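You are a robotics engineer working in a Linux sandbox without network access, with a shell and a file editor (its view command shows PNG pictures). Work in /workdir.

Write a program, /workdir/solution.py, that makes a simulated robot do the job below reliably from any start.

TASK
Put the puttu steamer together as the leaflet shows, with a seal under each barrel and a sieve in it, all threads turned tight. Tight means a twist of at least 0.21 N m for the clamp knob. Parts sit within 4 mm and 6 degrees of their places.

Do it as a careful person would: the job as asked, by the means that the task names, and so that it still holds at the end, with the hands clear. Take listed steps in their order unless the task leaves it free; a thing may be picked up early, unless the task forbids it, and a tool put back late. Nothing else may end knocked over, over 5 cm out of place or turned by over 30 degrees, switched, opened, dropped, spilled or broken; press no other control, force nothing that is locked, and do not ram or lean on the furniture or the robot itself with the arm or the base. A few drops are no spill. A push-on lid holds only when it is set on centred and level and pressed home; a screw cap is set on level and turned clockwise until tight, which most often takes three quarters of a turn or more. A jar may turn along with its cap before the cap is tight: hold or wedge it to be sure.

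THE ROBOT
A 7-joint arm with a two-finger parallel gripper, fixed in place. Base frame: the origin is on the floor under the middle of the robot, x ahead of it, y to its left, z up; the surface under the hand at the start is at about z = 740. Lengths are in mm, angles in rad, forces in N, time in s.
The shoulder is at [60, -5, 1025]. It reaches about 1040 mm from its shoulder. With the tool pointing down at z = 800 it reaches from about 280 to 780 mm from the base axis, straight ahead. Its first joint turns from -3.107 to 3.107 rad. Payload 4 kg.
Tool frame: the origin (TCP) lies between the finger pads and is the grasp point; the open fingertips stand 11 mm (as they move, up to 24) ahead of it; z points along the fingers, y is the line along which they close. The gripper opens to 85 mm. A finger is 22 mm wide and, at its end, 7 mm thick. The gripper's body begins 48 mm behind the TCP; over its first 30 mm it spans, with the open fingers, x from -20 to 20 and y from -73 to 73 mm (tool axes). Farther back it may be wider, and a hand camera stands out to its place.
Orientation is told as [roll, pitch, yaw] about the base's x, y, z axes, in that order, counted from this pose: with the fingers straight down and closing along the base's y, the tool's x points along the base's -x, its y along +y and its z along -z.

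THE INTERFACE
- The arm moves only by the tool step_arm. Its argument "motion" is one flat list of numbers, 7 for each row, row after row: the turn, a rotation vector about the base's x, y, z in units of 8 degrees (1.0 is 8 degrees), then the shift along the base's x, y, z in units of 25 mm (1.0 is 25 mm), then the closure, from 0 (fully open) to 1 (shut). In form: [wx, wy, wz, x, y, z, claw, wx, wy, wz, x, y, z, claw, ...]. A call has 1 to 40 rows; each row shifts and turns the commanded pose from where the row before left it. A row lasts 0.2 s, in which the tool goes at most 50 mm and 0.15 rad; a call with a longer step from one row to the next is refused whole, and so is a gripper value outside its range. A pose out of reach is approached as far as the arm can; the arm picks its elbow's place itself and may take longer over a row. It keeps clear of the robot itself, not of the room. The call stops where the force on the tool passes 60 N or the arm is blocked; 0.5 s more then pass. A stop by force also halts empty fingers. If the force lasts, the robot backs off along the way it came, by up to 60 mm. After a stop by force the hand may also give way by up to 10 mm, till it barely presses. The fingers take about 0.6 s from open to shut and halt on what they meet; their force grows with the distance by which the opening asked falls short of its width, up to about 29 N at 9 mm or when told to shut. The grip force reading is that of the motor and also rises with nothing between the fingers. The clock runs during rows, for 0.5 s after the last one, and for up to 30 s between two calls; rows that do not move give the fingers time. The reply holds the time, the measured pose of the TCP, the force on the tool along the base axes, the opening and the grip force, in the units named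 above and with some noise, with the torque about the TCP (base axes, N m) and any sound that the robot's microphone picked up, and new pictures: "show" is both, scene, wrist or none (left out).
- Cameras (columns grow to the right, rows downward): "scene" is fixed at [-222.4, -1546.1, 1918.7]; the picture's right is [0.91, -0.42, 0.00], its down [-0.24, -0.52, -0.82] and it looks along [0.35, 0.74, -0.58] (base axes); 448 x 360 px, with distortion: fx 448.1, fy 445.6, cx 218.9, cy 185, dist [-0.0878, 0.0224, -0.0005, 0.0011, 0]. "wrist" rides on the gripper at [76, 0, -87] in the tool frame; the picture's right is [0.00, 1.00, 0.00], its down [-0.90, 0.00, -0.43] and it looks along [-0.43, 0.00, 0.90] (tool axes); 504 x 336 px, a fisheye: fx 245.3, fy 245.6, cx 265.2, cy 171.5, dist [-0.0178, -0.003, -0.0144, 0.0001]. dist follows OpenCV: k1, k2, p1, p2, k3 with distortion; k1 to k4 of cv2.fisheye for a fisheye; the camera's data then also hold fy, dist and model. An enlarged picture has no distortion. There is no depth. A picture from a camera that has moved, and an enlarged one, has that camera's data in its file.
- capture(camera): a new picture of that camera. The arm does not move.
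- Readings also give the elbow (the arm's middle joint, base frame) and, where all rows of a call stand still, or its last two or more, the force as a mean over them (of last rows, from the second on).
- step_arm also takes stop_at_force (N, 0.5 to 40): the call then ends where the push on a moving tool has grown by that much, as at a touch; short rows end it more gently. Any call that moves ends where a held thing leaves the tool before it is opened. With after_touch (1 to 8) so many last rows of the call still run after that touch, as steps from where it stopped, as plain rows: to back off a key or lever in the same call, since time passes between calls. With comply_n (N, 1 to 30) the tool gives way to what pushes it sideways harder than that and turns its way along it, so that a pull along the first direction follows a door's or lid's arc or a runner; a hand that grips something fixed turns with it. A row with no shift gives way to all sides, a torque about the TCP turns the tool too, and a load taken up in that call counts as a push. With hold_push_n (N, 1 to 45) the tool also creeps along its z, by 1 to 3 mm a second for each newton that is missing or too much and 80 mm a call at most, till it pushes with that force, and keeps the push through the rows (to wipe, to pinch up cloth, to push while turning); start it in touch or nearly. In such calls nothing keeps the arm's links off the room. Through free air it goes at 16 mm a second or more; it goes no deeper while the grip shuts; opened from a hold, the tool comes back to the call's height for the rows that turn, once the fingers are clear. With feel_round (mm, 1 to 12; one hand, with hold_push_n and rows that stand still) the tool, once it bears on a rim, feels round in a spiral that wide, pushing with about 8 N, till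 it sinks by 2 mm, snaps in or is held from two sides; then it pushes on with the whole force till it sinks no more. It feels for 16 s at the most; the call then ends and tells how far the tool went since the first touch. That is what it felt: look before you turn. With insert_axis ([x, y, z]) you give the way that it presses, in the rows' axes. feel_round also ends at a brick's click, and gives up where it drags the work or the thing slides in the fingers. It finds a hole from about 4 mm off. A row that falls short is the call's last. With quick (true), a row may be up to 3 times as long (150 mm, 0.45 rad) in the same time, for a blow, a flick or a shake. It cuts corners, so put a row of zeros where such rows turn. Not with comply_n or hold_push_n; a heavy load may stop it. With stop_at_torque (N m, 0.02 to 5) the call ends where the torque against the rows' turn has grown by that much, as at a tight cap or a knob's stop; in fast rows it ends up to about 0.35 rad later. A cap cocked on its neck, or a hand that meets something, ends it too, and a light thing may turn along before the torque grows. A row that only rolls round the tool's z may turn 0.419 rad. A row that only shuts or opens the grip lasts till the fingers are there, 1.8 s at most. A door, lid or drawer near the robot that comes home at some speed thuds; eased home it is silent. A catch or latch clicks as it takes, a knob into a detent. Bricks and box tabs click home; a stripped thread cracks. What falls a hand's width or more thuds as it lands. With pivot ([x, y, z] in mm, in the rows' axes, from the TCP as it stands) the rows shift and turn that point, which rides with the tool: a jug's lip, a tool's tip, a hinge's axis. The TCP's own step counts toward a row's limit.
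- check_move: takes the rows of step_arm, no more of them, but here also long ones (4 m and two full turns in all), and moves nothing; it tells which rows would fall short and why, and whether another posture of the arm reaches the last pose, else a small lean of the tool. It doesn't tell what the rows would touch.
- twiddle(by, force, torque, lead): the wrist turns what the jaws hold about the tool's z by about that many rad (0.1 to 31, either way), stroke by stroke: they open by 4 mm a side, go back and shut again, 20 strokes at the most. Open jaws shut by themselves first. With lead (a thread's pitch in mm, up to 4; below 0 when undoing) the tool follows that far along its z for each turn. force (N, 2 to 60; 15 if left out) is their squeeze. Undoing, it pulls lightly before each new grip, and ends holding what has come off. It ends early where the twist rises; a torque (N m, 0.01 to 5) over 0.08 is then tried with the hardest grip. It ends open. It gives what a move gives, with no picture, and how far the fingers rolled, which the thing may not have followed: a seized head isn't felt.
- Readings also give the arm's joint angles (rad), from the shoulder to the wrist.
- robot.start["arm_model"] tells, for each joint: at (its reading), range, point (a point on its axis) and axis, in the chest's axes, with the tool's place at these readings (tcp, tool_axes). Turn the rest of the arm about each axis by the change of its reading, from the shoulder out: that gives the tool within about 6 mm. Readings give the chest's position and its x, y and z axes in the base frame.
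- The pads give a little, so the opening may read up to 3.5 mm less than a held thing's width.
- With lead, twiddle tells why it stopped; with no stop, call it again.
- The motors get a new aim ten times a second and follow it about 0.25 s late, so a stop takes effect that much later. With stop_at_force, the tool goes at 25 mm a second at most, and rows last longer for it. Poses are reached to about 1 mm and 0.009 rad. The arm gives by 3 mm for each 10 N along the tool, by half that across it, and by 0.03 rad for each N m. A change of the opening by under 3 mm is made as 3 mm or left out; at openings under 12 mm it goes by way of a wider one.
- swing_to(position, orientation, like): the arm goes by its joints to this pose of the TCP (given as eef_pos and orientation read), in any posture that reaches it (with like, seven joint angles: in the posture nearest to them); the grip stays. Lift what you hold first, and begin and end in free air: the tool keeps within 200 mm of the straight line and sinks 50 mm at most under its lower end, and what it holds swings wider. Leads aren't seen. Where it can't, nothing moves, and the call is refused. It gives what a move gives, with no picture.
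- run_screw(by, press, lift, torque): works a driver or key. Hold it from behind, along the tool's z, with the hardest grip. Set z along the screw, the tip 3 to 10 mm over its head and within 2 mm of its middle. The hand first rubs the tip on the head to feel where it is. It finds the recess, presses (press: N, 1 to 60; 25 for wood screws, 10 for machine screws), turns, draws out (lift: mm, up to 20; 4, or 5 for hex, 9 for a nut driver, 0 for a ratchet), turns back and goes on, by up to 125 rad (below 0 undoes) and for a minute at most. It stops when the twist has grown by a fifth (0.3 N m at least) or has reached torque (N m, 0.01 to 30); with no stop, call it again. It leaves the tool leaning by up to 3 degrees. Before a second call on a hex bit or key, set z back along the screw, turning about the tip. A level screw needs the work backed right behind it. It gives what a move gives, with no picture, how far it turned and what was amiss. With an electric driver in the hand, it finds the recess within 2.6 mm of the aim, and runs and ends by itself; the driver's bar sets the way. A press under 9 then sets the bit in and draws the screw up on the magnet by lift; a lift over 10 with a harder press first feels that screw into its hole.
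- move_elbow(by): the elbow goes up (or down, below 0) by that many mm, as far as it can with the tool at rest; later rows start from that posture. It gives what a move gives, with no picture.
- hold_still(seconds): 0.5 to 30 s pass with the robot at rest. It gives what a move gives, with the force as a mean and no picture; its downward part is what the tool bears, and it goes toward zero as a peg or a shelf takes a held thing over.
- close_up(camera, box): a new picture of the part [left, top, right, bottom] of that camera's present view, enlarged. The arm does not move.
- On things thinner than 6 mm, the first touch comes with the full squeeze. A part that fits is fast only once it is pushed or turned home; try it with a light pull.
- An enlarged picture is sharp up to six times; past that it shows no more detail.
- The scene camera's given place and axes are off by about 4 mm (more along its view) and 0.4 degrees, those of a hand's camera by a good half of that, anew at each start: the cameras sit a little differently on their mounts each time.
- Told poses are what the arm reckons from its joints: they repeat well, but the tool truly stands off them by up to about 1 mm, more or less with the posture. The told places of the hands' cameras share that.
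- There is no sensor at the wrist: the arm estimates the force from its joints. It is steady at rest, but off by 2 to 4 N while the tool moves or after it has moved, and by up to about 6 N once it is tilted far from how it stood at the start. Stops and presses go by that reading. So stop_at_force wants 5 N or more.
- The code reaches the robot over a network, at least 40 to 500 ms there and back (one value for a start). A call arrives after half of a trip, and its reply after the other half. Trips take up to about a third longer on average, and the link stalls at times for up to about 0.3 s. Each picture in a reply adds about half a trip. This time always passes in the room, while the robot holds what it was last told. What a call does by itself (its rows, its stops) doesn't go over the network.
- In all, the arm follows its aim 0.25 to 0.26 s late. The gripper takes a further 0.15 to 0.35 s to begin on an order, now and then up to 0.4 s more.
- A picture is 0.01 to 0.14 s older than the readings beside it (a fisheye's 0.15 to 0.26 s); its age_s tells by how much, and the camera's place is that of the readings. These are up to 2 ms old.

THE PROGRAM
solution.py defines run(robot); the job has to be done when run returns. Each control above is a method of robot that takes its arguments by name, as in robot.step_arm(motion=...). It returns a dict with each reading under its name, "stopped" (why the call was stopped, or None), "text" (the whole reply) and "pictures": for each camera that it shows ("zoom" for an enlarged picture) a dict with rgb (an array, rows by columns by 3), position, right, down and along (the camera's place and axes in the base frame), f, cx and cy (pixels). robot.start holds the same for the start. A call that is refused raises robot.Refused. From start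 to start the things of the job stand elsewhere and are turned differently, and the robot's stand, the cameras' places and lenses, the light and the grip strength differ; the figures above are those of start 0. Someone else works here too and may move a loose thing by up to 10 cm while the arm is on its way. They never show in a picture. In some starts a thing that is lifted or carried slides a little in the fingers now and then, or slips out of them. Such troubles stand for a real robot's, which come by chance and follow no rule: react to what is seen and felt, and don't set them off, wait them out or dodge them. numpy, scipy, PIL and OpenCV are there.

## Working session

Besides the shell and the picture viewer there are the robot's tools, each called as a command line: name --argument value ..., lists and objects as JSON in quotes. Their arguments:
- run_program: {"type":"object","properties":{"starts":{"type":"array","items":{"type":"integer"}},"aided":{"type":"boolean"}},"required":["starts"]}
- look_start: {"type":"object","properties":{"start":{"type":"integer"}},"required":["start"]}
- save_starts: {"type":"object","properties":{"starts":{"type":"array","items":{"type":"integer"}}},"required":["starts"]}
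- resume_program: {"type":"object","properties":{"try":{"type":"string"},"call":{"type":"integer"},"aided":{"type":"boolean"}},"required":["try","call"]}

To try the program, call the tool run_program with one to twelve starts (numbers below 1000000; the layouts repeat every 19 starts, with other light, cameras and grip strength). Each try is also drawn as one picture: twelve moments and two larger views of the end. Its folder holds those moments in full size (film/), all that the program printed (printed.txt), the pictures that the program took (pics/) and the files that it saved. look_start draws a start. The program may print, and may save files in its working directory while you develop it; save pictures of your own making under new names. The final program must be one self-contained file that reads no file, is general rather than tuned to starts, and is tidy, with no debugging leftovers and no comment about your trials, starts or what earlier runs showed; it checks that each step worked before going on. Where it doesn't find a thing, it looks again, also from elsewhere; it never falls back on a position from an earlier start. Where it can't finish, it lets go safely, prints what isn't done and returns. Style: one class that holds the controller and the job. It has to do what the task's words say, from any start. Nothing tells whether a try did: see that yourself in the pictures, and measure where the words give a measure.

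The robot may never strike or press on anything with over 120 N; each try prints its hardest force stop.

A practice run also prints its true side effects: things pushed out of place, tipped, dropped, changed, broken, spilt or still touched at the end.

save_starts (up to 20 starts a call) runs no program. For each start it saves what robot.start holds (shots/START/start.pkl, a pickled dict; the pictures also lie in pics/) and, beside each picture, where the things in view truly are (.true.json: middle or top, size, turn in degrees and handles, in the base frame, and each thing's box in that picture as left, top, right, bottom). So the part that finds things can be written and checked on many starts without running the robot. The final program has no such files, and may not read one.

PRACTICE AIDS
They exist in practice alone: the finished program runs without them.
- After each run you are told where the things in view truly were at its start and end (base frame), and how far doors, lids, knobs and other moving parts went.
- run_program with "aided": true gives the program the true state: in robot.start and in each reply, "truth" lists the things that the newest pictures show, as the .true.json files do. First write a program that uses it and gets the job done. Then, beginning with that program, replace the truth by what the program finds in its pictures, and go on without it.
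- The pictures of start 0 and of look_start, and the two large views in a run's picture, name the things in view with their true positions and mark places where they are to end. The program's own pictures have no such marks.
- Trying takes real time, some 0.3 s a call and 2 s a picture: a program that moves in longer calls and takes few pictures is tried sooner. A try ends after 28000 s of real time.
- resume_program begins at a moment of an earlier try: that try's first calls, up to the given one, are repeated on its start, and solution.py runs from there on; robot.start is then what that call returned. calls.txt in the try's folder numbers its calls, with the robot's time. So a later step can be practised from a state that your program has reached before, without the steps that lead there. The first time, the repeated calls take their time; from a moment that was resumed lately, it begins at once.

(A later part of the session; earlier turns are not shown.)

```bash
cd /workdir; sed -n 700,1030p src/main.py
```

```text
            tries[150:300, 3:] = random.uniform([0, -np.pi], [steepest, np.pi], (150, 2))
        axis, hinge = axes[order[0]], np.cross(self.up(1), axes[order[0]])
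        tilt = hinge * np.arccos(axis[2]) / max(np.linalg.norm(hinge), 1e-9)
        return np.array([*middles[order[0]] - axis * part.height / 2, *tilt[:2], 0]), scores[order[0]]

    def examine(self, kind, place, reach):
        """Looks at a place from several sides for a part in any pose; returns that pose, if it is there."""
        part, views = PARTS[kind], []
        for swivel, lean in ((np.pi, 0), (np.pi + 2.1, 0), (np.pi - 1, -0.3), (np.pi - 2.1, 0)):
            view = self.view_pose(place + self.up(15), 220 + part.radius, swivel, lean, CRUISE)
            if view is not None:
                self.travel(*view, OPEN)
                picture = self.snap()
                views.append((picture, self.shades(picture)))
        if len(views) < 2:
            return None
        pose, score = self.match_stray(views, kind, place, reach + max(part.radius, part.height / 2))
        return pose if score > part.match else None

    def search(self, kind, unsure):
        """Looks from nearby for the missing parts of a kind: where the survey has them, where it shows something
        unknown, and on the steamer. A stray is one that does not stand free and upright on the table."""
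        places = [(thing.pose[:3], 25, thing) for thing in unsure]
        places += [(place, 25, None) for place in self.suspects() if all(self.apart(place, thing.pose) > 40 for thing in unsure)]
        for place, reach, thing in places + [(self.steamer[:3] + self.up(LIP_TOP), 125, None)]:
            pose = self.examine(kind, place, reach) if kind in self.missing() else None
            if pose is None:
                continue
            room = self.apart(pose, self.steamer) - PARTS[kind].radius - STUD_CIRCLE
            if np.hypot(*pose[3:5]) > 0.12 or pose[2] > TABLE + 5 or room < 20:
                self.loose.append(Record(kind=kind, pose=pose, stray=True))
            elif thing:
                self.loose.append(Record(kind=kind, pose=np.append(pose[:2], thing.pose[2:]), stray=False))
            else:
                self.loose.append(Record(kind=kind, pose=np.array([*pose[:2], TABLE, 0, 0, 0]), stray=kind == 'deck'))

    def take_stock(self):
        """Surveys the table anew after a trouble. If the part in work is somewhere else, it may have tipped over."""
        before = [thing for thing in self.loose if not thing.stray]
        self.survey()

        def among(thing, others):
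            return any(other.kind == thing.kind and self.apart(other.pose, thing.pose) < 15 for other in others)

        kind = next((kind for kind in ORDER if self.fitted[kind] < PARTS[kind].count), None)
        unsure = [thing for thing in self.loose if thing.kind == kind and not among(thing, before)]
        self.forget(*unsure)
        for thing in before:
            if thing.kind in self.missing() and not among(thing, self.loose):
                self.loose.append(thing)
        if kind in self.missing():
            self.search(kind, unsure)
        for thing in unsure:
            if kind in self.missing() and not among(thing, self.loose):
                self.loose.append(thing)

    def forget(self, *things):
        self.loose = [other for other in self.loose if not any(other is thing for thing in things)]

    # ---------------------------------------------------------------- measuring from nearby

    def circle(self, radius, height, side=ALL, middle=(0, 0, 0)):
        """Rows of point, outward normal and side along a level circle."""
        count = int(np.clip(4 * radius, 24, 120))
        normals = self.heading(np.arange(count) * 2 * np.pi / count)
        return np.column_stack([radius * normals + middle + self.up(height), normals, np.full(count, side)])

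    def outline(self, kind):
        if kind == 'stud':
            return self.circle(2.9, STUD_TOP)
        if kind == 'nozzle':
            return self.circle(5.45, NOZZLE_TOP)
        rows = [self.circle(*edge) for edge in PARTS[kind].edges]
        if kind == 'deck':
            for index, nozzle in enumerate(NOZZLE_CIRCLE * self.heading(THIRDS + np.pi / 3)):
                top = [(5.45, 30), (22.5, 147.2), (27.7, 150.7)][sum(index < self.fitted[on] for on in ('barrel', 'lid'))]
                rows += 2 * [self.circle(*top, ALL, nozzle)]
        if kind == 'boiler':
            rows += [[*self.turn([0, 0, angle]) @ [along, 10 * side, 76], *self.heading(angle + side * np.pi / 2), ALL]
                     for angle in THIRDS for side in (-1, 1) for along in np.linspace(106, 122, 12)]
        return np.vstack(rows)

    def fit(self, picture, outline, pose, spans, slack):
        """Fits an outline to the picture's edges: a search within spans of the pose, then least squares with the
        pose's likely errors (slack). Returns the pose and the share of the outline that lies on an edge."""
        pose, spans, slack = (np.array(values, float) for values in (pose, spans, slack))
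        origin, axes = self.camera(picture)[0], self.axes(pose)
        facing = np.sum((outline[:, 3:6] @ axes.T) * (origin - pose[:3] - outline[:, :3] @ axes.T), 1)
        outline = outline[outline[:, 6] * facing >= 0]

        def pixels(at):
            return self.project(picture, outline[:, :3] @ self.axes(at).T + at[:3])

        def across(at):
            tangents = np.cross([0, 0, 1], outline[:, 3:6])
            along = self.project(picture, (outline[:, :3] + 0.1 * tangents) @ self.axes(at).T + at[:3]) - pixels(at)
            return along[:, ::-1] * [1, -1] / np.linalg.norm(along, axis=1, keepdims=True)

        rgb = picture['rgb'].astype(np.float32)
        seen = np.all((pixels(pose) > 4) & (pixels(pose) < np.array(rgb.shape[1::-1]) - 5), 1)
        if seen.sum() < 12:
            return pose, 0.0
        outline = outline[seen]
        scale = picture['f'] / np.median((outline[:, :3] @ axes.T + pose[:3] - origin) @ self.camera(picture)[1][:, 2])

        def step_heights(places, normals, width):
            """How much the colour changes across an edge at these pixels, as a share of the brightness."""
            smooth = cv2.GaussianBlur(rgb, (0, 0), 0.7 * width)
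            ahead, behind = (self.sample(smooth, places + sign * width * normals) for sign in (1, -1))
            change = np.linalg.norm(ahead - behind, axis=-1) * (ahead.any(-1) & behind.any(-1))
            return change, change / (np.linalg.norm(ahead + behind, axis=-1) / 2 + 25)

        best, lever = pose.copy(), np.linalg.norm(outline[:, :2], axis=1).max()
        units = np.array([1, 1, 1, lever, lever, lever])
        reach = spans * units
        while reach.max() > 0.6:
            pitch = reach.max() / {1: 30, 2: 12}.get(np.count_nonzero(reach), 6)
            steps = [np.arange(-np.ceil(span / pitch), np.ceil(span / pitch) + 1) * pitch for span in reach]
            tries = np.array(list(itertools.product(*steps))) / units
            turned = {tuple(angles): outline[:, :3] @ self.axes(best + [0, 0, 0, *angles]).T
                      for angles in np.unique(tries[:, 3:], axis=0)}
            places = self.project(picture, np.array([turned[tuple(t[3:])] + best[:3] + t[:3] for t in tries]))
            contrast = step_heights(places, across(best), max(1.0, 0.6 * pitch * scale))[1]
            best += tries[np.argmax(np.mean(contrast / (contrast + 0.15), 1))]
            reach = (spans > 0) * 1.5 * pitch * (pitch > 0.45)

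        free, share = slack > 0, 0.0
        for window in (1.5, 0.9, 0.7):
            normals, offsets = across(best), np.linspace(-1, 1, 41) * max(window * scale, 2.0)
            places = pixels(best)[:, None] + offsets[:, None] * normals[:, None]
            change, contrast = step_heights(places, normals[:, None], max(0.9, 0.25 * scale))
            peak, rows = change.argmax(1), np.arange(len(outline))
            found = (contrast[rows, peak] > 0.06) & (peak > 0) & (peak < 40)
            edges, grain = places[rows, peak], max(0.2 * scale, 0.35)

            def misfit(values):
                at = best.copy()
                at[free] = values
                return np.sum((pixels(at) - edges) * normals, 1)[found] / grain

            def residuals(values):
                errors = misfit(values)
                return np.append(np.sign(errors) * np.sqrt(np.log1p(errors**2)), 2 * (values - pose[free]) / slack[free])

            best[free] = least_squares(residuals, best[free], x_scale=slack[free]).x
            share = np.sum(abs(misfit(best[free])) < 1.7) / len(outline)
        return best, share

    def measure(self, kind, pose, spans, slack):
        """Takes a close picture of a thing that is about at this pose and fits its outline."""
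        outline = self.outline(kind)
        points = outline[:, :3] @ self.axes(pose).T + pose[:3]
        margins = (np.array(spans[:3]) + 3) * np.vstack([np.eye(3), -np.eye(3)])
        picture = self.zoom((points[:, None] + margins).reshape(-1, 3))
        return (*self.fit(picture, outline, pose, spans, slack), picture)

    def calibrate(self):
        """Finds how the camera sits on its mount from views of the deck's three holes."""
        deck = self.choose('deck')
        holes = NOZZLE_CIRCLE * self.heading(THIRDS + np.pi / 3) + self.up(30)
        sights = []
        for distance, swivel, lean in ((250, np.pi, 0.44), (180, 2.1, 0), (180, 0.9, 0), (330, 2.4, 0),
                                       (200, np.pi, -0.3), (180, 4.1, 0), (180, 5.3, 0)):
            view = self.view_pose(deck.pose[:3] + self.up(30), distance, swivel, lean)
            if view is None:
                continue
            self.travel(*view)
            pose, share, picture = self.measure('deck', deck.pose, [12, 12, 0, 0, 0, 0.06], [20, 20, 5, 0.02, 0.02, 1])
            if share < 0.45:
                raise RuntimeError('the deck is not where it was')
            sights.append((picture, self.project(picture, holes @ self.axes(pose).T + pose[:3])))
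        if len(sights) < 4:
            raise RuntimeError('too few views of the deck are free')

        def residuals(values):
            self.mount = values[:6]
            points = holes @ self.turn([0, 0, values[8]]).T + [*values[6:8], TABLE + values[9]]
            errors = [(self.project(picture, points) - seen).ravel() / picture['f'] * 1000 for picture, seen in sights]
            return np.concatenate([*errors, values[:6] / [3, 3, 3, 5, 5, 5], values[9:] / 0.7])

        result = least_squares(residuals, [0, 0, 0, 0, 0, 0, *deck.pose[[0, 1, 5]], 0], loss='soft_l1', f_scale=2)
        if np.sqrt(np.mean(residuals(result.x) ** 2)) > 4:
            self.mount = np.zeros(6)
            raise RuntimeError('the views of the deck disagree')

    def measure_boiler(self):
        """Finds the boiler's middle and the direction of its studs from right above."""
        self.look_at(self.steamer[:3] + self.up(LIP_TOP), 290)
        pose, share, _ = self.measure('boiler', self.steamer, [8, 8, 0, 0, 0, 0.05], [10, 10, 0, 0, 0, 1])
        if share < 0.3:
            raise RuntimeError('the boiler is not where it was')
        self.steamer[[0, 1, 5]] = pose[[0, 1, 5]]

    def locate_deck(self):
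        """Finds the steamer anew by its deck, and says whether that worked."""
        deck = self.steamer + [0, 0, PARTS['deck'].seat, 0, 0, 0]
        self.look_at(deck[:3], 290)
        for spans in ([24, 24, 0, 0, 0, 0.2], [8, 8, 0, 0, 0, 0.05], [0, 0, 0, 0, 0, 1.05]):
            pose, share, _ = self.measure('deck', deck, spans, [30, 30, 0, 0, 0, 1])
            if share > 0.35:
                self.steamer[[0, 1, 5]] = pose[[0, 1, 5]]
                return True
        return False

    # ---------------------------------------------------------------- taking and setting down

    def choose(self, kind):
        things = [thing for thing in self.loose if thing.kind == kind]
        if not things:
            raise RuntimeError(f'no {kind} is to be seen')
        return min(things, key=lambda thing: (not thing.stray, self.radius(thing.pose)))

    def grasp_position(self, kind, foot, rotation, side=0):
        """Where the TCP is when the pads' ends hold a part that has its foot there."""
        part, slope = PARTS[kind], np.arccos(min(1.0, -rotation[2, 2]))
        pinch = foot + side * part.wall * rotation[:, 1] * [1, 1, 0]
        pinch[2] += part.hold + 8 * np.cos(slope) + 11 * np.sin(slope)
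        return pinch - (self.fingertip(part.width) - 8) * rotation[:, 2]

    def plan_grasp(self, thing):
        """The tool's axes, and the side for a ring, that keep the hand most upright and clear of the neighbours."""
        part, foot, obstacles = PARTS[thing.kind], thing.pose[:3], self.obstacles(but=thing)
        swivels = np.arange(0.8, 5.5, 0.13)
        if thing.kind == 'deck':
            swivels = (thing.pose[5] + np.pi - self.azimuth(foot) + np.add.outer(THIRDS, [-0.2, 0, 0.2]).ravel()) % (2 * np.pi)
        best = (np.inf, None, None)
        for lean in (0, 0.1, -0.1, 0.2, -0.2, 0.3, -0.3, 0.4, -0.4, 0.5, 0.6, 0.7, 0.8, 0.9, 1.0):
            awkward = 40 * abs(lean) + (100 if thing.kind in ('knob', 'seal') else 5) * (lean != 0)
            for swivel, side in itertools.product(swivels if awkward < best[0] else [], (-1, 1) if part.wall else (0,)):
                # A small ring would swing round between leaning pads, so the hand tilts sideways for it.
                tilt = (0, -side * abs(lean)) if thing.kind == 'seal' else (lean, 0)
                rotation = self.orient(self.azimuth(foot) + swivel, *tilt)
                position = self.grasp_position(thing.kind, foot, rotation, side)
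                if self.reachable(position, rotation) and self.reachable(position + self.up(CRUISE - foot[2]), rotation):
                    cost = awkward + 2 * abs(swivel - np.pi) + self.crowding(position, rotation, part.opening, obstacles)
                    best = min(best, (cost, rotation, side), key=lambda plan: plan[0])
        if best[1] is None:
            raise RuntimeError(f'the {thing.kind} is out of reach')
        return best[1:]

    def grip(self, thing, position, rotation, width, slack):
        """Lowers the open fingers round a part, shuts them and lifts it off."""
        opening = self.opening
        if self.move(position, step=5, stop_at_force=9):
            raise RuntimeError(f'the fingers met something on their way to the {thing.kind}')
        if abs(self.set_fingers(0) - width) > min(slack, width - 3):
            self.set_fingers(opening)
            raise RuntimeError(f'the fingers missed the {thing.kind}')
        azimuth, _, _, swivel, lean, _ = self.to_polar(self.position, self.rotation)
        held = self.orient(azimuth + swivel, lean, self.to_polar(position, rotation)[5])
        foot = self.rotation.T @ (thing.pose[:3] - self.position)
        foot[1] = rotation[:, 1] @ (thing.pose[:3] - position)
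        self.forget(thing)
        self.load = Record(kind=thing.kind, foot=foot, axes=held.T @ self.axes(thing.pose), width=self.reply['grip_width'])
        self.move(position + self.up(12), step=6)

    def pick(self, thing):
        """Takes a part that stands on the table."""
        kind, part = thing.kind, PARTS[thing.kind]
        rotation, side = self.plan_grasp(thing)
        clearance = self.up(part.height - part.hold + 38)
        self.travel(self.grasp_position(kind, thing.pose[:3], rotation, side) + clearance, rotation, part.opening)
        turns = kind == 'deck'
        pose, share, _ = self.measure(kind, thing.pose, [10, 10, 0, 0, 0, 0.06 * turns], [10, 10, 0, 0, 0, turns])
        if share < 0.4:
            self.forget(thing)
            raise RuntimeError(f'the {kind} is not where it was')
        thing.pose = pose
        position = self.grasp_position(kind, pose[:3], rotation, side)
        self.move(position + self.up(part.height - part.hold + 12), rotation)
        self.grip(thing, position, rotation, part.width, 4)

    def load_pose(self):
        """Where the held part is taken to be."""
        return self.pose_of(self.position + self.rotation @ self.load.foot, self.rotation @ self.load.axes)

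    def measure_load(self):
        """Sees how the part sits in the fingers: it may have slid down, and a ring may have swung or sagged."""
        kind = self.load.kind
        spans, slack = {'gasket': ([14, 14, 6, 0, 0, 0], [8, 8, 5, 0.05, 0.05, 0]),
                        'seal': ([3, 3, 6, 0, 0, 0], [1.5, 1.5, 5, 0.1, 0.1, 0]),
                        'deck': ([0, 0, 6, 0, 0, 0.06], [1, 1, 5, 0, 0, 0.1])}.get(kind, ([2, 2, 6, 0, 0, 0], [0.7, 0.7, 5, 0, 0, 0]))
        pose, share, _ = self.measure(kind, self.load_pose() - [0, 0, 3, 0, 0, 0], spans, slack)
        if share > 0.35:
            self.load.foot = self.rotation.T @ (pose[:3] - self.position)
            self.load.axes = self.rotation.T @ self.axes(pose)

    def upright_tilt(self):
        """The tool's lean and side at which its load is upright."""
        return self.to_polar(self.position, self.load.axes.T)[4:]

    def plan_placing(self, seat):
        """The tool's axes that keep the hand clear of the steamer's other parts when the load is at its seat."""
        kind, part = self.load.kind, PARTS[self.load.kind]
        swivels = np.arange(0.8, 5.5, 0.13)
        if kind == 'deck':
            offset = self.load_pose()[5] - self.azimuth(self.position) - self.to_polar(self.position, self.rotation)[3]
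            swivels = (seat[5] - offset - self.azimuth(seat) + THIRDS) % (2 * np.pi)
        obstacles, plans = self.obstacles(), []
        for swivel in swivels:
            rotation = self.orient(self.azimuth(seat) + swivel, *self.upright_tilt())
            position = np.append(seat[:2], TABLE + part.touch) - rotation @ self.load.foot
            if self.reachable(position, rotation) and self.reachable(self.lifted(position, rotation), rotation):
                cost = 4 * abs(swivel - np.pi) + self.crowding(position, rotation, part.width + 12, obstacles)
                plans.append((cost, rotation))
        if not plans:
            raise RuntimeError(f'the place of the {kind} is out of reach')
        return min(plans, key=lambda plan: plan[0])[1]

    def sight_seat(self, seat, rotation):
        """Carries the load to where the camera sees past it onto what it goes on, and measures that."""
        part = PARTS[self.load.kind]
        mark, top, size = {'gasket': ('boiler', LIP_TOP, 0), 'deck': (None, STUD_TOP, 0), 'knob': ('stud', STUD_TOP, 8),
                           'weight': ('deck', NOZZLE_TOP, 8), 'seal': ('nozzle', NOZZLE_TOP, 11),
                           'barrel': ('nozzle', NOZZLE_TOP, 11)}.get(self.load.kind, ('barrel', BARREL_TOP, 26))
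        position = self.lifted(np.append(seat[:2], TABLE + top + 25) - rotation @ self.load.foot, rotation)
        if size:
            forward = np.cross(rotation[:, 1], [0, 0, -1.0])
            camera = rotation @ (CAMERA_PLACE - self.load.foot)
            drop = (position + rotation @ self.load.foot)[2] - TABLE - top
            past = camera @ forward + (part.radius + 2 - camera @ forward) * (1 + drop / camera[2]) + size
            position = self.lifted(position - max(past, 0) * forward, rotation)
        self.travel(position, rotation)
        if mark is None:
            return seat
        expected = seat.copy()
        expected[2] = TABLE + (PARTS[mark].seat if mark in ORDER else 0)
        turns = mark in ('boiler', 'deck')
        span = 3.5 if mark == 'stud' else 6
        pose, share, _ = self.measure(mark, expected, [span, span, 0, 0, 0, 0.03 * turns], [3, 3, 0, 0, 0, 0.1 * turns])
        if share < 0.2:
```

```bash
cd /workdir; sed -n 1030,1340p src/main.py; cat src/dev.py src/exp3.py
```

```text
        if share < 0.2:
            raise RuntimeError(f'the {mark} is not where it was')
        return np.array([*pose[:2], seat[2], 0, 0, pose[5]])

    def foot_height(self):
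        return self.load_pose()[2] - TABLE

    def feel_round(self):
        """Lets a load that stands on a rim find its way in."""
        here = self.here()
        self.follow([here] * 5, hold_push_n=7, feel_round=3, insert_axis=[0, 0, -1])

    def insert(self, seat):
        """Lowers the load into its place by feel; returns that place as measured."""
        kind, part = self.load.kind, PARTS[self.load.kind]
        rotation = self.plan_placing(seat)
        for _ in range(3):
            seat = self.sight_seat(seat, rotation)
            self.measure_load()
            held = self.pose_of(seat[:3], rotation @ self.load.axes)
            twist = self.within_third(seat[5] - held[5]) if kind == 'deck' else 0
            rotation = self.turn([0, 0, twist]) @ self.turn([*-held[3:5], 0]) @ rotation
            level = np.append(seat[:2], TABLE) - rotation @ self.load.foot
            self.move(np.append(level[:2], self.aim[0][2]), rotation)
            self.move(level + self.up(part.entry + 7), rotation, step=20)
            self.offered = True
            if kind == 'sieve':
                if not self.lower(level[2] + part.entry - 8, 6):
                    self.lower(level[2] + part.touch, 6, step=5)
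                    return seat
            else:
                self.lower(level[2] + part.touch - 4, 7)
                if kind in ('knob', 'weight', 'barrel', 'lid') and self.foot_height() > part.touch + 3:
                    self.feel_round()
                    seat[:2] = self.load_pose()[:2]
                if self.foot_height() < part.touch + 3:
                    return seat
        raise RuntimeError(f'the {kind} does not go into its place')

    def sunk(self, points, position, rotation, gap):
        """The position, above or under this one, at which the lowest of these points is so high over the table."""
        return np.append(position[:2], TABLE + gap - (points @ rotation[2]).min())

    def clear_of_table(self, position, rotation, opening):
        points = self.hand_points(opening)
        return np.all(points @ rotation[2] + position[2] > TABLE + np.where(points[:, 2] < -30, 12, 1))

    def plan_setting_down(self, opening):
        """A free spot, and the tool's pose there, with the load as near to upright as the hand can lean.
        What stays tipped has to lie where the hand can take it again from any side."""
        load, obstacles = self.load, self.obstacles()
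        body, bulk = self.skin(load.kind) @ load.axes.T + load.foot, self.bulk(load.width, load)
        ideal, side = np.clip(self.upright_tilt(), -0.5, [np.pi, 0.5])
        spots = self.grid()[::10, ::10][self.inside[::10, ::10] > 60 + PARTS[load.kind].radius]
        for lean in sorted(np.append(np.arange(-0.5, 1.65, 0.1), min(ideal, 1.6)), key=lambda lean: abs(lean - ideal)):
            plans, farthest = [], 800 if abs(lean - ideal) < 0.2 else 560
            # A steep lean across the arm's plane would swing the elbow out low.
            for spot, swivel in itertools.product(spots, np.pi + np.array([0, -1, 1, -2, 2]) * (0.7 if lean < 0.5 else 0.15)):
                rotation = self.orient(self.azimuth(spot) + swivel, lean, side)
                position = self.sunk(bulk, spot - rotation @ body.mean(0), rotation, 0)
                if not self.clear_of_table(position + self.up(1.5), rotation, opening):
                    break
                if 330 < self.radius(spot) < farthest and self.reachable(position, rotation) \
                        and self.reachable(position + self.up(120), rotation):
                    room = self.gaps(bulk @ rotation.T + position, obstacles).min()
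                    if room > 22:
                        detour = self.apart(spot, self.position) + 2 * max(self.radius(spot) - 600, 0)
                        plans.append((detour / 5 + 10 * abs(swivel - np.pi) - min(room, 70), spot, position, rotation))
            if plans:
                return min(plans, key=lambda plan: plan[0])[1:]
        raise RuntimeError(f'no spot is free for the {load.kind}')

    def set_down(self):
        """Puts the load on the table."""
        kind, opening = self.load.kind, min(self.load.width + 14, OPEN)
        spot, position, rotation = self.plan_setting_down(opening)
        polar = self.to_polar(position, rotation)
        if polar[4] > 0.5:
            nearer = self.from_polar(np.minimum(polar, [np.inf, 540, np.inf, np.inf, 0.4, np.inf]))
            self.travel(self.lifted(*nearer), nearer[1])
        self.travel(position + self.up(30), rotation)
        self.lower(position[2] - 2, 6)
        self.release(opening)
        self.move(self.aim[0] - 25 * rotation[:, 2], step=12)
        self.loose.append(Record(kind=kind, pose=np.append(spot, [0, 0, 0]), stray=True))
        self.offered = False

    def plan_rescue(self, thing):
        """A grasp of a stray part from which the hand can turn it upright, or at least take it to the table."""
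        part, axes, obstacles = PARTS[thing.kind], self.axes(thing.pose), self.obstacles(but=thing)
        tilt, toward = np.hypot(*thing.pose[3:5]), np.arctan2(axes[1, 2], axes[0, 2])
        girths = part.girths if tilt > 0.7 or part.wall else [(part.hold + 8, part.width)]
        yaws = toward + (np.arange(2) * np.pi if 0.2 < tilt < 2.9 and not part.wall else np.arange(24) * np.pi / 12)
        plans = []
        for (rank, (height, width)), yaw, lean, side in itertools.product(
                enumerate(girths), yaws, np.arange(-0.5, 1.15, 0.1), (-1, 1) if part.wall else (0,)):
            rotation = self.orient(yaw, lean)
            outward = rotation[:, 1] - axes[:, 2] * (rotation[:, 1] @ axes[:, 2])
            pinch = thing.pose[:3] + height * axes[:, 2] + side * part.wall * outward / np.linalg.norm(outward)
            position = pinch - (self.fingertip(width) - 7) * rotation[:, 2]
            position[2] = max(position[2], self.sunk(self.hand_points(width), position, rotation, 1.5)[2])
            swivel = self.to_polar(position, rotation)[3]
            if abs(swivel - np.pi) < 2.7 and self.clear_of_table(position, rotation, width) \
                    and self.reachable(position, rotation) and self.reachable(position + self.up(120), rotation):
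                upright = self.to_polar(position, axes.T @ rotation)[4:]
                cost = 60 * abs(lean) - pinch[2] if part.wall else 20 * abs(lean) + 60 * np.linalg.norm(upright - [0.3, 0])
                cost += 15 * rank + 3 * abs(swivel - np.pi) + self.crowding(position, rotation, width + 16, obstacles)
                plans.append((cost, position, rotation, width))
        if not plans:
            raise RuntimeError(f'the stray {thing.kind} is out of reach')
        return min(plans, key=lambda plan: plan[0])[1:]

    def rescue(self, thing):
        """Takes a part that has tipped over or fallen on the steamer, and stands it on the table."""
        position, rotation, width = self.plan_rescue(thing)
        back = position - 60 * rotation[:, 2]
        self.travel(self.lifted(back, rotation, TABLE), rotation, min(width + 16, OPEN))
        if self.move(back, step=5, stop_at_force=9):
            raise RuntimeError(f'the hand met something on its way to the {thing.kind}')
        self.grip(thing, position, rotation, width, 9)
        self.move(back + self.up(12), step=5, stop_at_force=12)
        self.set_down()

    def press_seal(self, seat):
        """Pushes a seal down its nozzle with a fingertip on either side; says whether they meet it at its seat."""
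        position = seat[:3] + self.up(PARTS['seal'].height + self.fingertip(48))
        self.travel(position + self.up(36), self.orient(self.azimuth(seat) + self.here()[3]), 48)
        self.lower(position[2] - 4, 14, step=3)
        print('SEAL', self.position[2] - position[2], file=_log)
        return abs(self.position[2] - position[2]) < 2.5

    def sits(self, kind, seat):
        """Whether the camera sees a part at its seat; a knob has to be down its thread."""
        depth, play = {'gasket': (2, 2.5), 'knob': (8, 3)}.get(kind, (0, 5))
        pose, share, _ = self.measure(kind, seat, [4, 4, depth, 0, 0, 0], [3, 3, depth, 0, 0, 0])
        return share > 0.3 and np.linalg.norm(pose[:2] - seat[:2]) < play and abs(pose[2] - seat[2]) < 4

    def confirm(self, kind, seat):
        """Checks by touch or by sight, from two sides if need be, that a part is at its seat."""
        if kind == 'seal':
            return self.press_seal(seat)
        if kind == 'deck':
            return self.locate_deck()
        for lean in (0.35, 0) if kind == 'gasket' else (0, 0.35):
            self.look_at(seat[:3] + self.up(PARTS[kind].height), 150 + 1.5 * PARTS[kind].radius, lean)
            if self.sits(kind, seat):
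                return True
        return False

    # ---------------------------------------------------------------- the knobs

    def screw(self, angle, step, **guard):
        """Turns the hand clockwise, following the thread; returns how far it turned."""
        start = self.here()
        self.follow(self.subdivide([start, start - [0, 0, PITCH * angle / (2 * np.pi), angle, 0, 0]], 30, step), **guard)
        return start[3] - self.here()[3]

    def wind_back(self, knob):
        """Lets the knob go, turns back as far as the wrist can and stands upright round the knob."""
        self.release(PARTS['knob'].width + 12)
        self.move(self.grasp_position('knob', knob[:3], DOWN), self.orient(self.azimuth(knob) + self.here()[3]))
        start = self.here()
        goal = np.array([*start[:3], SWIVELS[1], *start[4:]])
        self.follow(self.subdivide([start, goal], 30, 0.4) + [goal])

    def grip_knob(self):
        if abs(self.set_fingers(0) - PARTS['knob'].width) > 4:
            raise RuntimeError('the knob is not on its stud')

    def run_down(self, knob):
        """Turns a knob that has just been set on its stud down to about a millimetre over the deck."""
        knob[2], goal = TABLE + THREAD_START, TABLE + PARTS['knob'].seat + 1.2
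        while knob[2] > goal + 0.1:
            self.wind_back(knob)
            self.grip_knob()
            stroke = min((knob[2] - goal) / PITCH * 2 * np.pi, SWIVELS[1] - SWIVELS[0])
            knob[2] -= PITCH * self.screw(stroke, 0.24) / (2 * np.pi)
        self.release(PARTS['knob'].opening)

    def nudge_round(self):
        """Turns the hand a small step clockwise; returns the torque against it."""
        self.screw(0.1, 0.1)
        return self.reply['torque'][2]

    def turn_tight(self, index):
        """Turns a knob step by step till it has resisted for a while; returns the highest twist that it took."""
        if not self.locate_deck():
            raise RuntimeError('the steamer is not where it was')
        knob = self.seat('knob', index) + [0, 0, 1, 0, 0, 0]
        rotation = self.orient(self.azimuth(knob) + SWIVELS[1])
        self.travel(self.grasp_position('knob', knob[:3], rotation) + self.up(50), rotation, PARTS['knob'].width + 12)
        knob, share, _ = self.measure('knob', knob, [5, 5, 0, 0, 0, 0], [5, 5, 0, 0, 0, 0])
        if share < 0.3:
            raise RuntimeError('a knob is not on its stud')
        position = self.grasp_position('knob', knob[:3], rotation)
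        self.move(position + self.up(26), rotation)
        if self.lower(position[2], 9, step=5):
            raise RuntimeError('the fingers met something on their way to a knob')
        drag = np.mean([self.nudge_round() for _ in range(8)])
        self.grip_knob()
        excess, twists = 0.0, []
        while excess < 0.6 and len(twists) < 500:
            if self.here()[3] < SWIVELS[0]:
                self.wind_back(knob)
                self.grip_knob()
            twists.append(self.nudge_round() - drag)
            excess = max(0.0, excess + twists[-1] - 0.14)
        self.set_fingers(PARTS['knob'].width + 12)
        print('TWISTS', len(twists), round(drag, 2), np.array(twists[-12:]), file=_log)
        return max(twists[-8:])

    def tighten(self):
        """Tightens the knobs in turn, and once more, since each one shifts the load on the others."""
        for _ in range(2):
            twists = [self.attempt(self.turn_tight, index) for index in range(3)]
        if min(twists) < TWIST_ASKED:
            raise RuntimeError('a knob does not get tight')
        self.tight = True
        self.locate_deck()

    # ---------------------------------------------------------------- the job

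    def seat(self, kind, index):
        """Where a part belongs."""
        seat = self.steamer + [0, 0, PARTS[kind].seat, 0, 0, 0]
        if kind == 'knob':
            seat[:3] += STUD_CIRCLE * self.heading(seat[5] + THIRDS[index])
        elif PARTS[kind].count == 3:
            seat[:3] += NOZZLE_CIRCLE * self.heading(seat[5] + np.pi / 3 + THIRDS[index])
        return seat

    def put_on(self, kind):
        """Takes the next part of a kind and leaves it at its seat; returns that seat as measured."""
        thing = self.choose(kind)
        self.offered = False
        if thing.stray:
            self.rescue(thing)
            raise RuntimeError(f'the {kind} had to be set upright')
        if kind in ('gasket', 'deck'):
            self.measure_boiler()
        self.pick(thing)
        seat = self.insert(self.seat(kind, self.fitted[kind]))
        if kind == 'knob':
            self.run_down(seat)
        else:
            if kind in ('barrel', 'lid'):
                self.lower(self.aim[0][2] - 8, 10, step=1)
            self.release(PARTS[kind].width + 8)
        return seat

    def install(self, kind):
        """Fits and checks one part. If the last try left it at its seat and it is nowhere else, it stays there."""
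        seat = self.seat(kind, self.fitted[kind])
        self.forget(*[thing for thing in self.loose if thing.kind == kind and np.hypot(*thing.pose[3:5]) < 0.15
                      and np.all(abs(thing.pose[:3] - seat[:3]) < [5, 5, 10 if kind == 'knob' else 5])])
        if self.offered and kind in self.missing():
            if not self.confirm(kind, seat):
                print(f'the {kind} went to its place and is nowhere else, but its seat could not be confirmed')
        elif not self.confirm(kind, self.put_on(kind)):
            raise RuntimeError(f'the {kind} does not sit right')
        self.fitted[kind] += 1
        self.offered = False

    def free_hand(self):
        """Sets down what the hand holds, loosens the fingers and draws them clear."""
        if self.load and self.holding():
            self.set_down()
        self.release(min(self.reply['grip_width'] + 8, OPEN))
        self.withdraw()

    def attempt(self, action, *arguments):
        """Does a step; after a trouble it frees the hand, finds everything anew and tries again."""
        for again in range(ROUNDS):
            try:
                if again:
                    self.free_hand()
                    if action != self.survey:
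                        self.take_stock()
                    if self.fitted['deck']:
                        self.locate_deck()
                return action(*arguments)
            except RuntimeError as trouble:
                print(trouble)
        raise RuntimeError(f'no way on after {ROUNDS} tries')

    def assemble(self):
        self.attempt(self.survey)
        self.attempt(self.calibrate)
        self.detect(self.pictures)
        for kind in ORDER:
            while self.fitted[kind] < PARTS[kind].count:
                self.attempt(self.install, kind)
            if kind == 'knob' and not self.tight:
                self.tighten()

    def run(self):
        for step in (self.assemble, self.free_hand, lambda: self.overview(self.facing, 330)):
            try:
                step()
            except RuntimeError as trouble:
                print(trouble)
        undone = [f'{part.count - self.fitted[kind]} x {kind}' for kind, part in PARTS.items()
                  if self.fitted.get(kind, part.count) < part.count] + ([] if self.tight else ['tightening the knobs'])
        print(f'not done: {", ".join(undone)}' if undone else 'the steamer is put together')


def run(robot):
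    SteamerJob(robot).run()


# ======================= development harness =======================
import pickle as _pk, sys as _sys, os as _os, traceback as _tb, time as _time
np.set_printoptions(precision=2, suppress=True, linewidth=220)
_log = open('log.txt', 'w', buffering=1)
_os.makedirs('fits', exist_ok=True)
_N = {'nozzle seal':'seal','boiler gasket':'gasket','barrel sieve':'sieve','clamp knob':'knob','puttu barrel':'barrel','nozzle deck':'deck','vent weight':'weight','barrel lid':'lid'}
class _Spy:
    def __init__(s, r): s._r = r; s.start = r.start; s.Refused = r.Refused; s.n = 0; s.truth = None; s.clock = 0
    def __getattr__(s, name):
        f = getattr(s._r, name)
        def g(**kw):
            s.n += 1
            r = f(**kw)
            if r.get('truth') is not None:
                s.truth = r['truth']; seen = s.__dict__.setdefault('seen', [])
                for t in s.truth:
                    c = np.array(t['centre'])
                    if not any(n == t['name'] and np.linalg.norm(c - o) < 8 for n, o in seen):
                        seen.append((t['name'], c))
                        if s.n > 20 and c[2] < 815 and not (s.job.load and _N.get(t['name']) == s.job.load.kind and np.linalg.norm(c - s.job.position) < 140): print('NEWPLACE', f'#{s.n}', t['name'], c, t['tilt'], file=_log)
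            s.clock = r.get('clock', s.clock)
            if name == 'step_arm':
                ex = [l[:110] for l in r['text'].split('\n') if not l.startswith(('clock','eef','orien','ft_','torque','grip_','joint','elbow','chest')) and l.strip()]
                g_ = {k: v for k, v in kw.items() if k != 'motion'}
                print(f"  #{s.n} t{s.clock} rows{len(kw['motion'])//7} {g_ or ''} p{r['eef_pos']} F{r['ft_force']} T{r['torque'][2]} w{r['grip_width']} j7 {r['joint angles'][6]} e{np.round(r['elbow']).astype(int).tolist()} {ex or ''}", file=_log)
                j = s.__dict__.get('job')
                if j and j.load and s.truth and j.load.kind != 'deck':
                    j.read(r); lp = j.load_pose(); mid = lp[:3] + j.axes(lp)[:, 2] * PARTS[j.load.kind].height / 2
                    c = [t for t in s.truth if _N.get(t['name']) == j.load.kind]
                    if c:
                        t = min(c, key=lambda t: np.linalg.norm(t['centre'] - mid)); d = j.rotation.T @ (t['centre'] - mid)
                        if 2.5 < np.linalg.norm(d) < 45 or (np.linalg.norm(d) < 45 and t['tilt'] > 2): print('HELD', f'#{s.n}', j.load.kind, d, 'tilt', t['tilt'], file=_log)
            if name == 'swing_to': print(f"ELBOW #{s.n} t{s.clock} {r['elbow']} {r['eef_pos']} {r['joint angles']} {r['stopped']}", file=_log)
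            return r
        return g
_print = print
def print(*a, **k):
    _print(*a, **k)
    if 'file' not in k: _print('PRINT', *a, file=_log)
def _wrap(cls):
    cnt = [0]
    om = cls.measure
    def measure(s, kind, pose, spans, slack):
        t0 = _time.process_time()
        out = om(s, kind, pose, spans, slack); res, share, pic = out
        who = _sys._getframe(1).f_code.co_name; cnt[0] += 1
        tr = ''
        if s.robot.truth and kind in ORDER:
            c = [np.array(t['centre']) for t in s.robot.truth if _N.get(t['name']) == kind]
            if c:
                c = min(c, key=lambda c: np.hypot(*(c[:2] - res[:2]))) - [0, 0, PARTS[kind].height / 2]
                if kind == 'deck': c = c - 13.6 * s.heading(res[5] + THIRDS)[np.argmin(np.linalg.norm(c - 13.6 * s.heading(res[5] + THIRDS) - res[:3], axis=1))]
                if np.hypot(*(c[:2] - res[:2])) < 30: tr = f'err {res[:3] - c}'
        name = f'{cnt[0]:03d}_{who}_{kind}'
        print(f"FIT {name} #{s.robot.n} share {share:.2f} at {res[:3]} d {res[:3] - pose[:3]} {(res[3:] - pose[3:]) * 57.3} {tr}", file=_log)
        o = s.outline(kind); im = pic['rgb'][:, :, ::-1].copy(); org = s.camera(pic)[0]; ax = s.axes(res)
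        o = o[o[:, 6] * np.sum((o[:, 3:6] @ ax.T) * (org - res[:3] - o[:, :3] @ ax.T), 1) >= 0]
        for q in s.project(pic, o[:, :3] @ ax.T + res[:3]):
            if np.all(abs(q) < 2000): cv2.circle(im, tuple(np.round(q).astype(int).tolist()), 1, (0, 255, 255), -1)
        cv2.putText(im, f'{name} {share:.2f}', (4, 22), 0, .7, (0, 255, 0), 2)
        cv2.imwrite(f'fits/{name}.jpg', im)
        _pk.dump(dict(pic=pic, kind=kind, pose=np.array(pose), spans=spans, slack=slack, mount=s.mount.copy(), res=res, share=share, who=who, truth=s.robot.truth, hand=(s.position, s.rotation), width=s.reply['grip_width']), open(f'fits/{name}.pkl', 'wb'))
        return out
    cls.measure = measure
    def after(name, say):
        o = getattr(cls, name)
        def f(s, *a, **k):
            r = o(s, *a, **k); print(name.upper(), f'#{s.robot.n} t{s.robot.clock}', say(s, r, a), file=_log); return r
        setattr(cls, name, f)
    after('detect', lambda s, r, a: (_pk.dump(a[0], open(f'survey{s.robot.n}.pkl', 'wb')), r, s.steamer, s.missing(), [(t.kind[:3], *t.pose[:2].round().astype(int).tolist()) for t in s.loose])[1:])
    after('calibrate', lambda s, r, a: s.mount)
    after('plan_grasp', lambda s, r, a: (a[0].kind, round(s.radius(a[0].pose)), s.to_polar(a[0].pose[:3], r[0])[3:5], r[1]))
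    after('plan_placing', lambda s, r, a: s.to_polar(a[0][:3], r)[3:5])
    after('insert', lambda s, r, a: (s.load.kind, round(s.foot_height(), 1), s.load_pose()[:2] - r[:2]))
    def ms(s, r, a):
        ax = s.axes(r[0]); mid = r[0][:3] + ax[:, 2] * PARTS[a[1]].height / 2
        tr = [(t['centre'], t['tilt']) for t in s.robot.truth or [] if _N.get(t['name']) == a[1] and np.linalg.norm(t['centre'] - mid) < 150]
        _pk.dump(dict(views=[(0, 0, v[0], s.robot.truth or [], 0, 0) for v in a[0]], state={k: v for k, v in s.__dict__.items() if k != 'robot' and not callable(v)}, target=a[2], reach=a[3], keep=1), open(f'stray_{s.robot.n}_{a[1]}.pkl', 'wb'))
        return a[1], len(a[0]), f'score {r[1]:.2f}', mid, round(np.degrees(np.hypot(*r[0][3:5]))), tr
    after('match_stray', ms)
    after('suspects', lambda s, r, a: r)
    after('plan_rescue', lambda s, r, a: (a[0].kind, s.to_polar(r[0], r[1]), r[2]))
    after('set_down', lambda s, r, a: s.here())
    def dump(s, r, a):
        d = {k: v for k, v in s.__dict__.items() if k != 'robot' and not callable(v)}; _pk.dump(d, open(f'state{s.robot.n}.pkl', 'wb')); return a
    after('install', dump); after('tighten', dump)
_wrap(SteamerJob)
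_RESUME = None
def _state(robot):
    import glob
    best = None
    for f in glob.glob(_RESUME):
        d = _pk.load(open(f, 'rb'))
        e = np.abs(np.array(d['reply']['joint angles']) - robot.start['joint angles']).sum() + np.abs(d['position'] - robot.start['eef_pos']).sum()
        if best is None or e < best[0]: best = (e, f, d)
    print('resume', best[:2], file=_log)
    return best[2]
def run(robot):
    spy = _Spy(robot)
    if _RESUME:
        j = SteamerJob.__new__(SteamerJob); j.__dict__.update(_state(robot)); j.robot = spy
        j.__dict__.setdefault('offered', False); j.tight = getattr(j, 'tight', False)
        for t in j.loose: t.__dict__.setdefault('stray', False)
        t0 = j.survey; first = [1]
        j.survey = lambda: None if first and first.pop() else t0()
        j.calibrate = lambda: None; d0 = j.detect; j.pictures = None
        j.detect = lambda p: None if p is None else d0(p)
    else:
        j = SteamerJob(spy)
    spy.job = j
    try:
        j.run()
    except Exception:
        print(_tb.format_exc(), file=_log); print(_tb.format_exc()[-300:])
    t = robot.capture(camera='wrist').get('truth') or []
    print('END', [(x['name'].split()[-1], x['centre'], x['tilt']) for x in t], file=_log)


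# ======================= experiment: forced drops =======================
_P = {'gasket': 0.4, 'deck': 0.4, 'knob': 0.5, 'weight': 0.6, 'seal': 0.3, 'barrel': 0.5, 'sieve': 0.4, 'lid': 0.4}
_SEED = 0
_run0 = run
def run(robot):
    rng = np.random.default_rng(_SEED + int(abs(robot.start['eef_pos'][0]) * 10))
    done = set(); of = SteamerJob.follow
    def follow(s, way, **guard):
        key = s.load and (s.load.kind, s.fitted[s.load.kind])
        if key and key not in done and _sys._getframe(2).f_code.co_name == 'sight_seat' and _sys._getframe(1).f_code.co_name == 'travel':
            done.add(key)
            if rng.random() < _P[key[0]]:
                k = min(int(rng.integers(2, 16)), len(way) - 3); rows = []
                for i, polar in enumerate(way[:k + 3]):
                    p, R = s.from_polar(polar)
                    rows += [*Rotation.from_matrix(R @ s.aim[1].T).as_rotvec() / np.radians(8), *(p - s.aim[0]) / 25, 1.0 if i < k else 1 - (s.load.width + 8) / OPEN]
                    s.aim = (p, R)
                s.command('step_arm', motion=[float(v) for v in rows]); s.track(True, False)
                print('DROP', key, f'#{s.robot.n}', k, 'of', len(way), s.position, file=_log)
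                s.set_fingers(0)
                if not s.holding(): raise RuntimeError(f'(forced) the {s.load.kind} left the fingers')
                raise RuntimeError('(forced) still held')
        return of(s, way, **guard)
    SteamerJob.follow = follow
    def tighten(s): s.tight = True; s.locate_deck()
    SteamerJob.tighten = tighten
    _run0(robot)
```

```bash
cd /workdir; cat tools/show.sh; cat tools/mk.sh; cat tools/rep.py; for s in 1 4; do echo == $s; grep -n -E "sight_seat_stud|measure_load_knob|INSERT.*knob|sits_knob|pick_knob|PLAN_PLACING|locate_deck|DROP|PRINT" runs/035_start$s/log.txt | head -32 | cut -c1-200; done
```

```text
show () 
{ 
    awk -v a=$2 -v b=$3 '{ if (match($0,/#[0-9]+/)) n=substr($0,RSTART+1,RLENGTH-1)+0; if(n>=a && n<=b) print }' runs/${R:-029}_start$1/log.txt | cut -c1-260
}
key () { awk -v a=$2 -v b=$3 '{ if (match($0,/#[0-9]+/)) n=substr($0,RSTART+1,RLENGTH-1)+0; if(n>=a && n<=b) print }' runs/${R:-029}_start$1/log.txt | grep -v "^  #" | cut -c1-${W:-200}; }
calls () { show $1 $2 $3 | sed "s/\['mean force[^]]*\]'\]//" | cut -c1-${W:-200}; }
cd /workdir; cat src/main.py src/dev.py > solution.py
[ -n "$1" ] && sed -i "s|^_RESUME = None|_RESUME = '/workdir/$1'|" solution.py
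python3 -m pyflakes solution.py 2>/dev/null; python3 -c "import ast;ast.parse(open('solution.py').read())"; date
"""usage: from rep import *; rep(old,new); meth(name,text); save()"""
import re
P='/workdir/src/main.py'; S=[open(P).read()]
def rep(a,b,n=1):
    assert S[0].count(a)==n,(S[0].count(a),a); S[0]=S[0].replace(a,b)
def span(name):
    m=re.search(r'^(    @staticmethod\n)?    def %s\(.*?(?=^    (def |@|# -----)|^def |\Z)'%name,S[0],re.S|re.M); assert m,name
    return m.span()
def meth(name,text):
    a,b=span(name); t=text.strip('\n'); S[0]=S[0][:a]+(t+'\n\n' if t else '')+S[0][b:]
def add(after,text):
    a,b=span(after); S[0]=S[0][:b]+text.strip('\n')+'\n\n'+S[0][b:]
def save(): open(P,'w').write(re.sub(r'\n+def run\(robot\)','\n\n\ndef run(robot)',S[0]))
== 1
37:PLAN_PLACING #39 t79.6 [2.36 0.  ]
61:PLAN_PLACING #58 t112.1 [ 2.14 -0.  ]
63:DROP ('deck', 0) #59 14 of 23 [567.3 -69.6 889.5]
65:PRINT (forced) the deck left the fingers
114:PRINT the deck had to be set upright
153:PLAN_PLACING #168 t331.3 [ 2.54 -0.  ]
163:FIT 018_locate_deck_deck #177 share 0.66 at [ 550.22 -119.71  824.  ] d [-0.32  0.52  0.  ] [ 0.    0.   -0.09] err [ 0.62 -0.67  0.  ]
168:FIT 019_pick_knob #180 share 0.77 at [ 385.   -294.38  740.  ] d [-1.25 -0.63  0.  ] [0. 0. 0.] err [ 0.   -0.38  0.  ]
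173:PLAN_PLACING #184 t361.6 [ 3.4 -0. ]
175:FIT 020_sight_seat_stud #186 share 0.58 at [ 436.4 -119.9  740. ] d [-1.12 -0.54  0.  ] [0. 0. 0.] 
176:FIT 021_measure_load_knob #187 share 0.80 at [ 425.66 -118.98  867.05] d [ 0.1  -0.32  2.25] [0. 0. 0.] err [ 0.66 -0.98 -0.95]
181:INSERT #191 t380.4 ('knob', np.float64(94.9), array([0., 0.]))
220:FIT 022_sits_knob #230 share 0.81 at [ 436.55 -120.76  830.31] d [ 3.89 -8.88  1.11] [0. 0. 0.] err [-0.45 -0.76  0.31]
226:FIT 023_sits_knob #236 share 0.36 at [ 436.68 -119.1   830.43] d [ 4.02 -7.22  1.23] [0. 0. 0.] err [-0.32  0.9   0.43]
227:PRINT the knob does not sit right
268:FIT 024_locate_deck_deck #290 share 0.76 at [ 549.61 -129.21  824.  ] d [-0.62 -9.5   0.  ] [ 0.    0.   -4.61] err [ 1.05 -0.07  0.  ]
270:FIT 025_sits_knob #292 share 0.81 at [ 436.49 -120.72  830.42] d [-0.81 -0.9   2.42] [0. 0. 0.] err [-0.51 -0.72  0.42]
275:FIT 026_pick_knob #295 share 0.79 at [ 374.33 -411.08  740.  ] d [-1.92  0.17  0.  ] [0. 0. 0.] 
280:PLAN_PLACING #299 t600.7 [3.14 0.  ]
282:FIT 027_sight_seat_stud #301 share 0.62 at [ 598.68 -233.33  740.  ] d [ 1.05 -2.16  0.  ] [0. 0. 0.] 
283:FIT 028_measure_load_knob #302 share 0.87 at [ 586.78 -226.17  867.31] d [0.15 0.02 2.51] [0. 0. 0.] 
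287:INSERT #305 t610.8 ('knob', np.float64(95.6), array([-0.2 , -0.14]))
326:FIT 029_sits_knob #344 share 0.80 at [ 598.96 -233.24  829.26] d [0.29 0.09 0.06] [0. 0. 0.] 
331:FIT 030_pick_knob #347 share 0.78 at [ 460.19 -379.94  740.  ] d [-1.06 -1.19  0.  ] [0. 0. 0.] 
336:PLAN_PLACING #351 t728.9 [3.14 0.  ]
338:FIT 031_sight_seat_stud #353 share 0.83 at [615.34 -36.66 740.  ] d [ 1.45 -0.02  0.  ] [0. 0. 0.] 
339:FIT 032_measure_load_knob #354 share 0.79 at [602.06 -36.33 867.54] d [ 0.42 -0.14  2.54] [0. 0. 0.] 
343:INSERT #357 t739.8 ('knob', np.float64(95.5), array([0.32, 0.04]))
382:FIT 033_sits_knob #396 share 0.81 at [615.34 -36.72 829.39] d [ 0.   -0.05  0.19] [0. 0. 0.] 
385:FIT 034_locate_deck_deck #398 share 0.70 at [ 549.93 -129.15  824.  ] d [0.33 0.05 0.  ] [0.   0.   0.04] err [ 1.38 -0.03  0.  ]
394:PLAN_PLACING #405 t855.3 [2.88 0.  ]
415:PLAN_PLACING #422 t883.4 [3.79 0.  ]
== 4
46:PLAN_PLACING #49 t99.0 [ 3.92 -0.  ]
69:PLAN_PLACING #68 t133.7 [4.13 0.  ]
79:FIT 016_locate_deck_deck #77 share 0.71 at [549.45 -69.65 824.  ] d [-0.62 -0.33  0.  ] [0.   0.   0.04] err [-0.15  0.33  0.  ]
84:FIT 017_pick_knob #80 share 0.81 at [ 362.72 -406.55  740.  ] d [-1.03 -0.3   0.  ] [0. 0. 0.] 
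89:PLAN_PLACING #84 t165.6 [ 3.27 -0.  ]
91:FIT 018_sight_seat_stud #86 share 0.67 at [435.98 -69.57 740.  ] d [-0.77  0.28  0.  ] [0. 0. 0.] 
92:FIT 019_measure_load_knob #87 share 0.77 at [425.25 -68.73 866.99] d [ 0.47 -0.1   1.99] [0. 0. 0.] 
96:INSERT #90 t176.6 ('knob', np.float64(95.1), array([-0.25,  0.04]))
135:FIT 020_sits_knob #129 share 0.76 at [435.46 -69.51 828.99] d [-0.52  0.05 -0.21] [0. 0. 0.] 
144:FIT 021_pick_knob #136 share 0.81 at [ 344.54 -463.66  740.  ] d [-1.71  0.09  0.  ] [0. 0. 0.] err [-0.46  0.34  0.  ]
149:PLAN_PLACING #140 t307.1 [3.14 0.  ]
151:FIT 022_sight_seat_stud #142 share 0.58 at [ 606.37 -168.61  740.  ] d [ 0.39 -1.46  0.  ] [0. 0. 0.] 
152:FIT 023_measure_load_knob #143 share 0.84 at [ 593.74 -163.48  866.47] d [-0.37  0.03  2.17] [0. 0. 0.] err [-0.26  0.52 -0.53]
156:INSERT #146 t319.0 ('knob', np.float64(95.3), array([ 0.07, -0.22]))
195:FIT 024_sits_knob #185 share 0.77 at [ 606.09 -168.78  829.52] d [-0.28 -0.17  0.32] [0. 0. 0.] err [0.09 0.22 0.52]
200:FIT 025_pick_knob #188 share 0.72 at [ 588.32 -475.45  740.  ] d [-0.43 -1.7   0.  ] [0. 0. 0.] 
205:PLAN_PLACING #192 t447.4 [3.14 0.3 ]
207:DROP ('knob', 2) #193 14 of 30 [ 547.2 -216.5  896.7]
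209:PRINT (forced) the knob left the fingers
228:FIT 026_locate_deck_deck #221 share 0.72 at [549.4  -69.81 824.  ] d [-0.05 -0.16  0.  ] [ 0.   0.  -0.2] err [-0.2   0.21  0.  ]
242:PRINT the knob had to be set upright
269:FIT 027_locate_deck_deck #267 share 0.75 at [549.37 -69.87 824.  ] d [-0.03 -0.05  0.  ] [ 0.  0. -0.] err [-0.23  0.16  0.  ]
273:FIT 028_pick_knob #270 share 0.81 at [ 536.84 -349.11  740.  ] d [-0.15 -0.2   0.  ] [0. 0. 0.] 
278:PLAN_PLACING #274 t630.5 [3.14 0.  ]
280:FIT 029_sight_seat_stud #276 share 0.79 at [606.9   28.62 740.  ] d [1.02 0.98 0.  ] [0. 0. 0.] 
281:FIT 030_measure_load_knob #277 share 0.75 at [593.14  26.97 867.16] d [-0.14  0.08  2.46] [0. 0. 0.] 
285:INSERT #280 t642.2 ('knob', np.float64(95.5), array([0.06, 0.15]))
324:FIT 031_sits_knob #319 share 0.72 at [606.92  28.86 829.1 ] d [ 0.02  0.25 -0.1 ] [0. 0. 0.] 
327:FIT 032_locate_deck_deck #321 share 0.71 at [549.37 -69.42 824.  ] d [-0.01  0.45  0.  ] [0.   0.   0.05] err [0.77 0.59 0.  ]
336:PLAN_PLACING #328 t775.5 [ 2.75 -0.  ]
339:DROP ('weight', 0) #329 14 of 20 [541.9 -65.7 917.7]
342:PRINT (forced) the weight left the fingers
```

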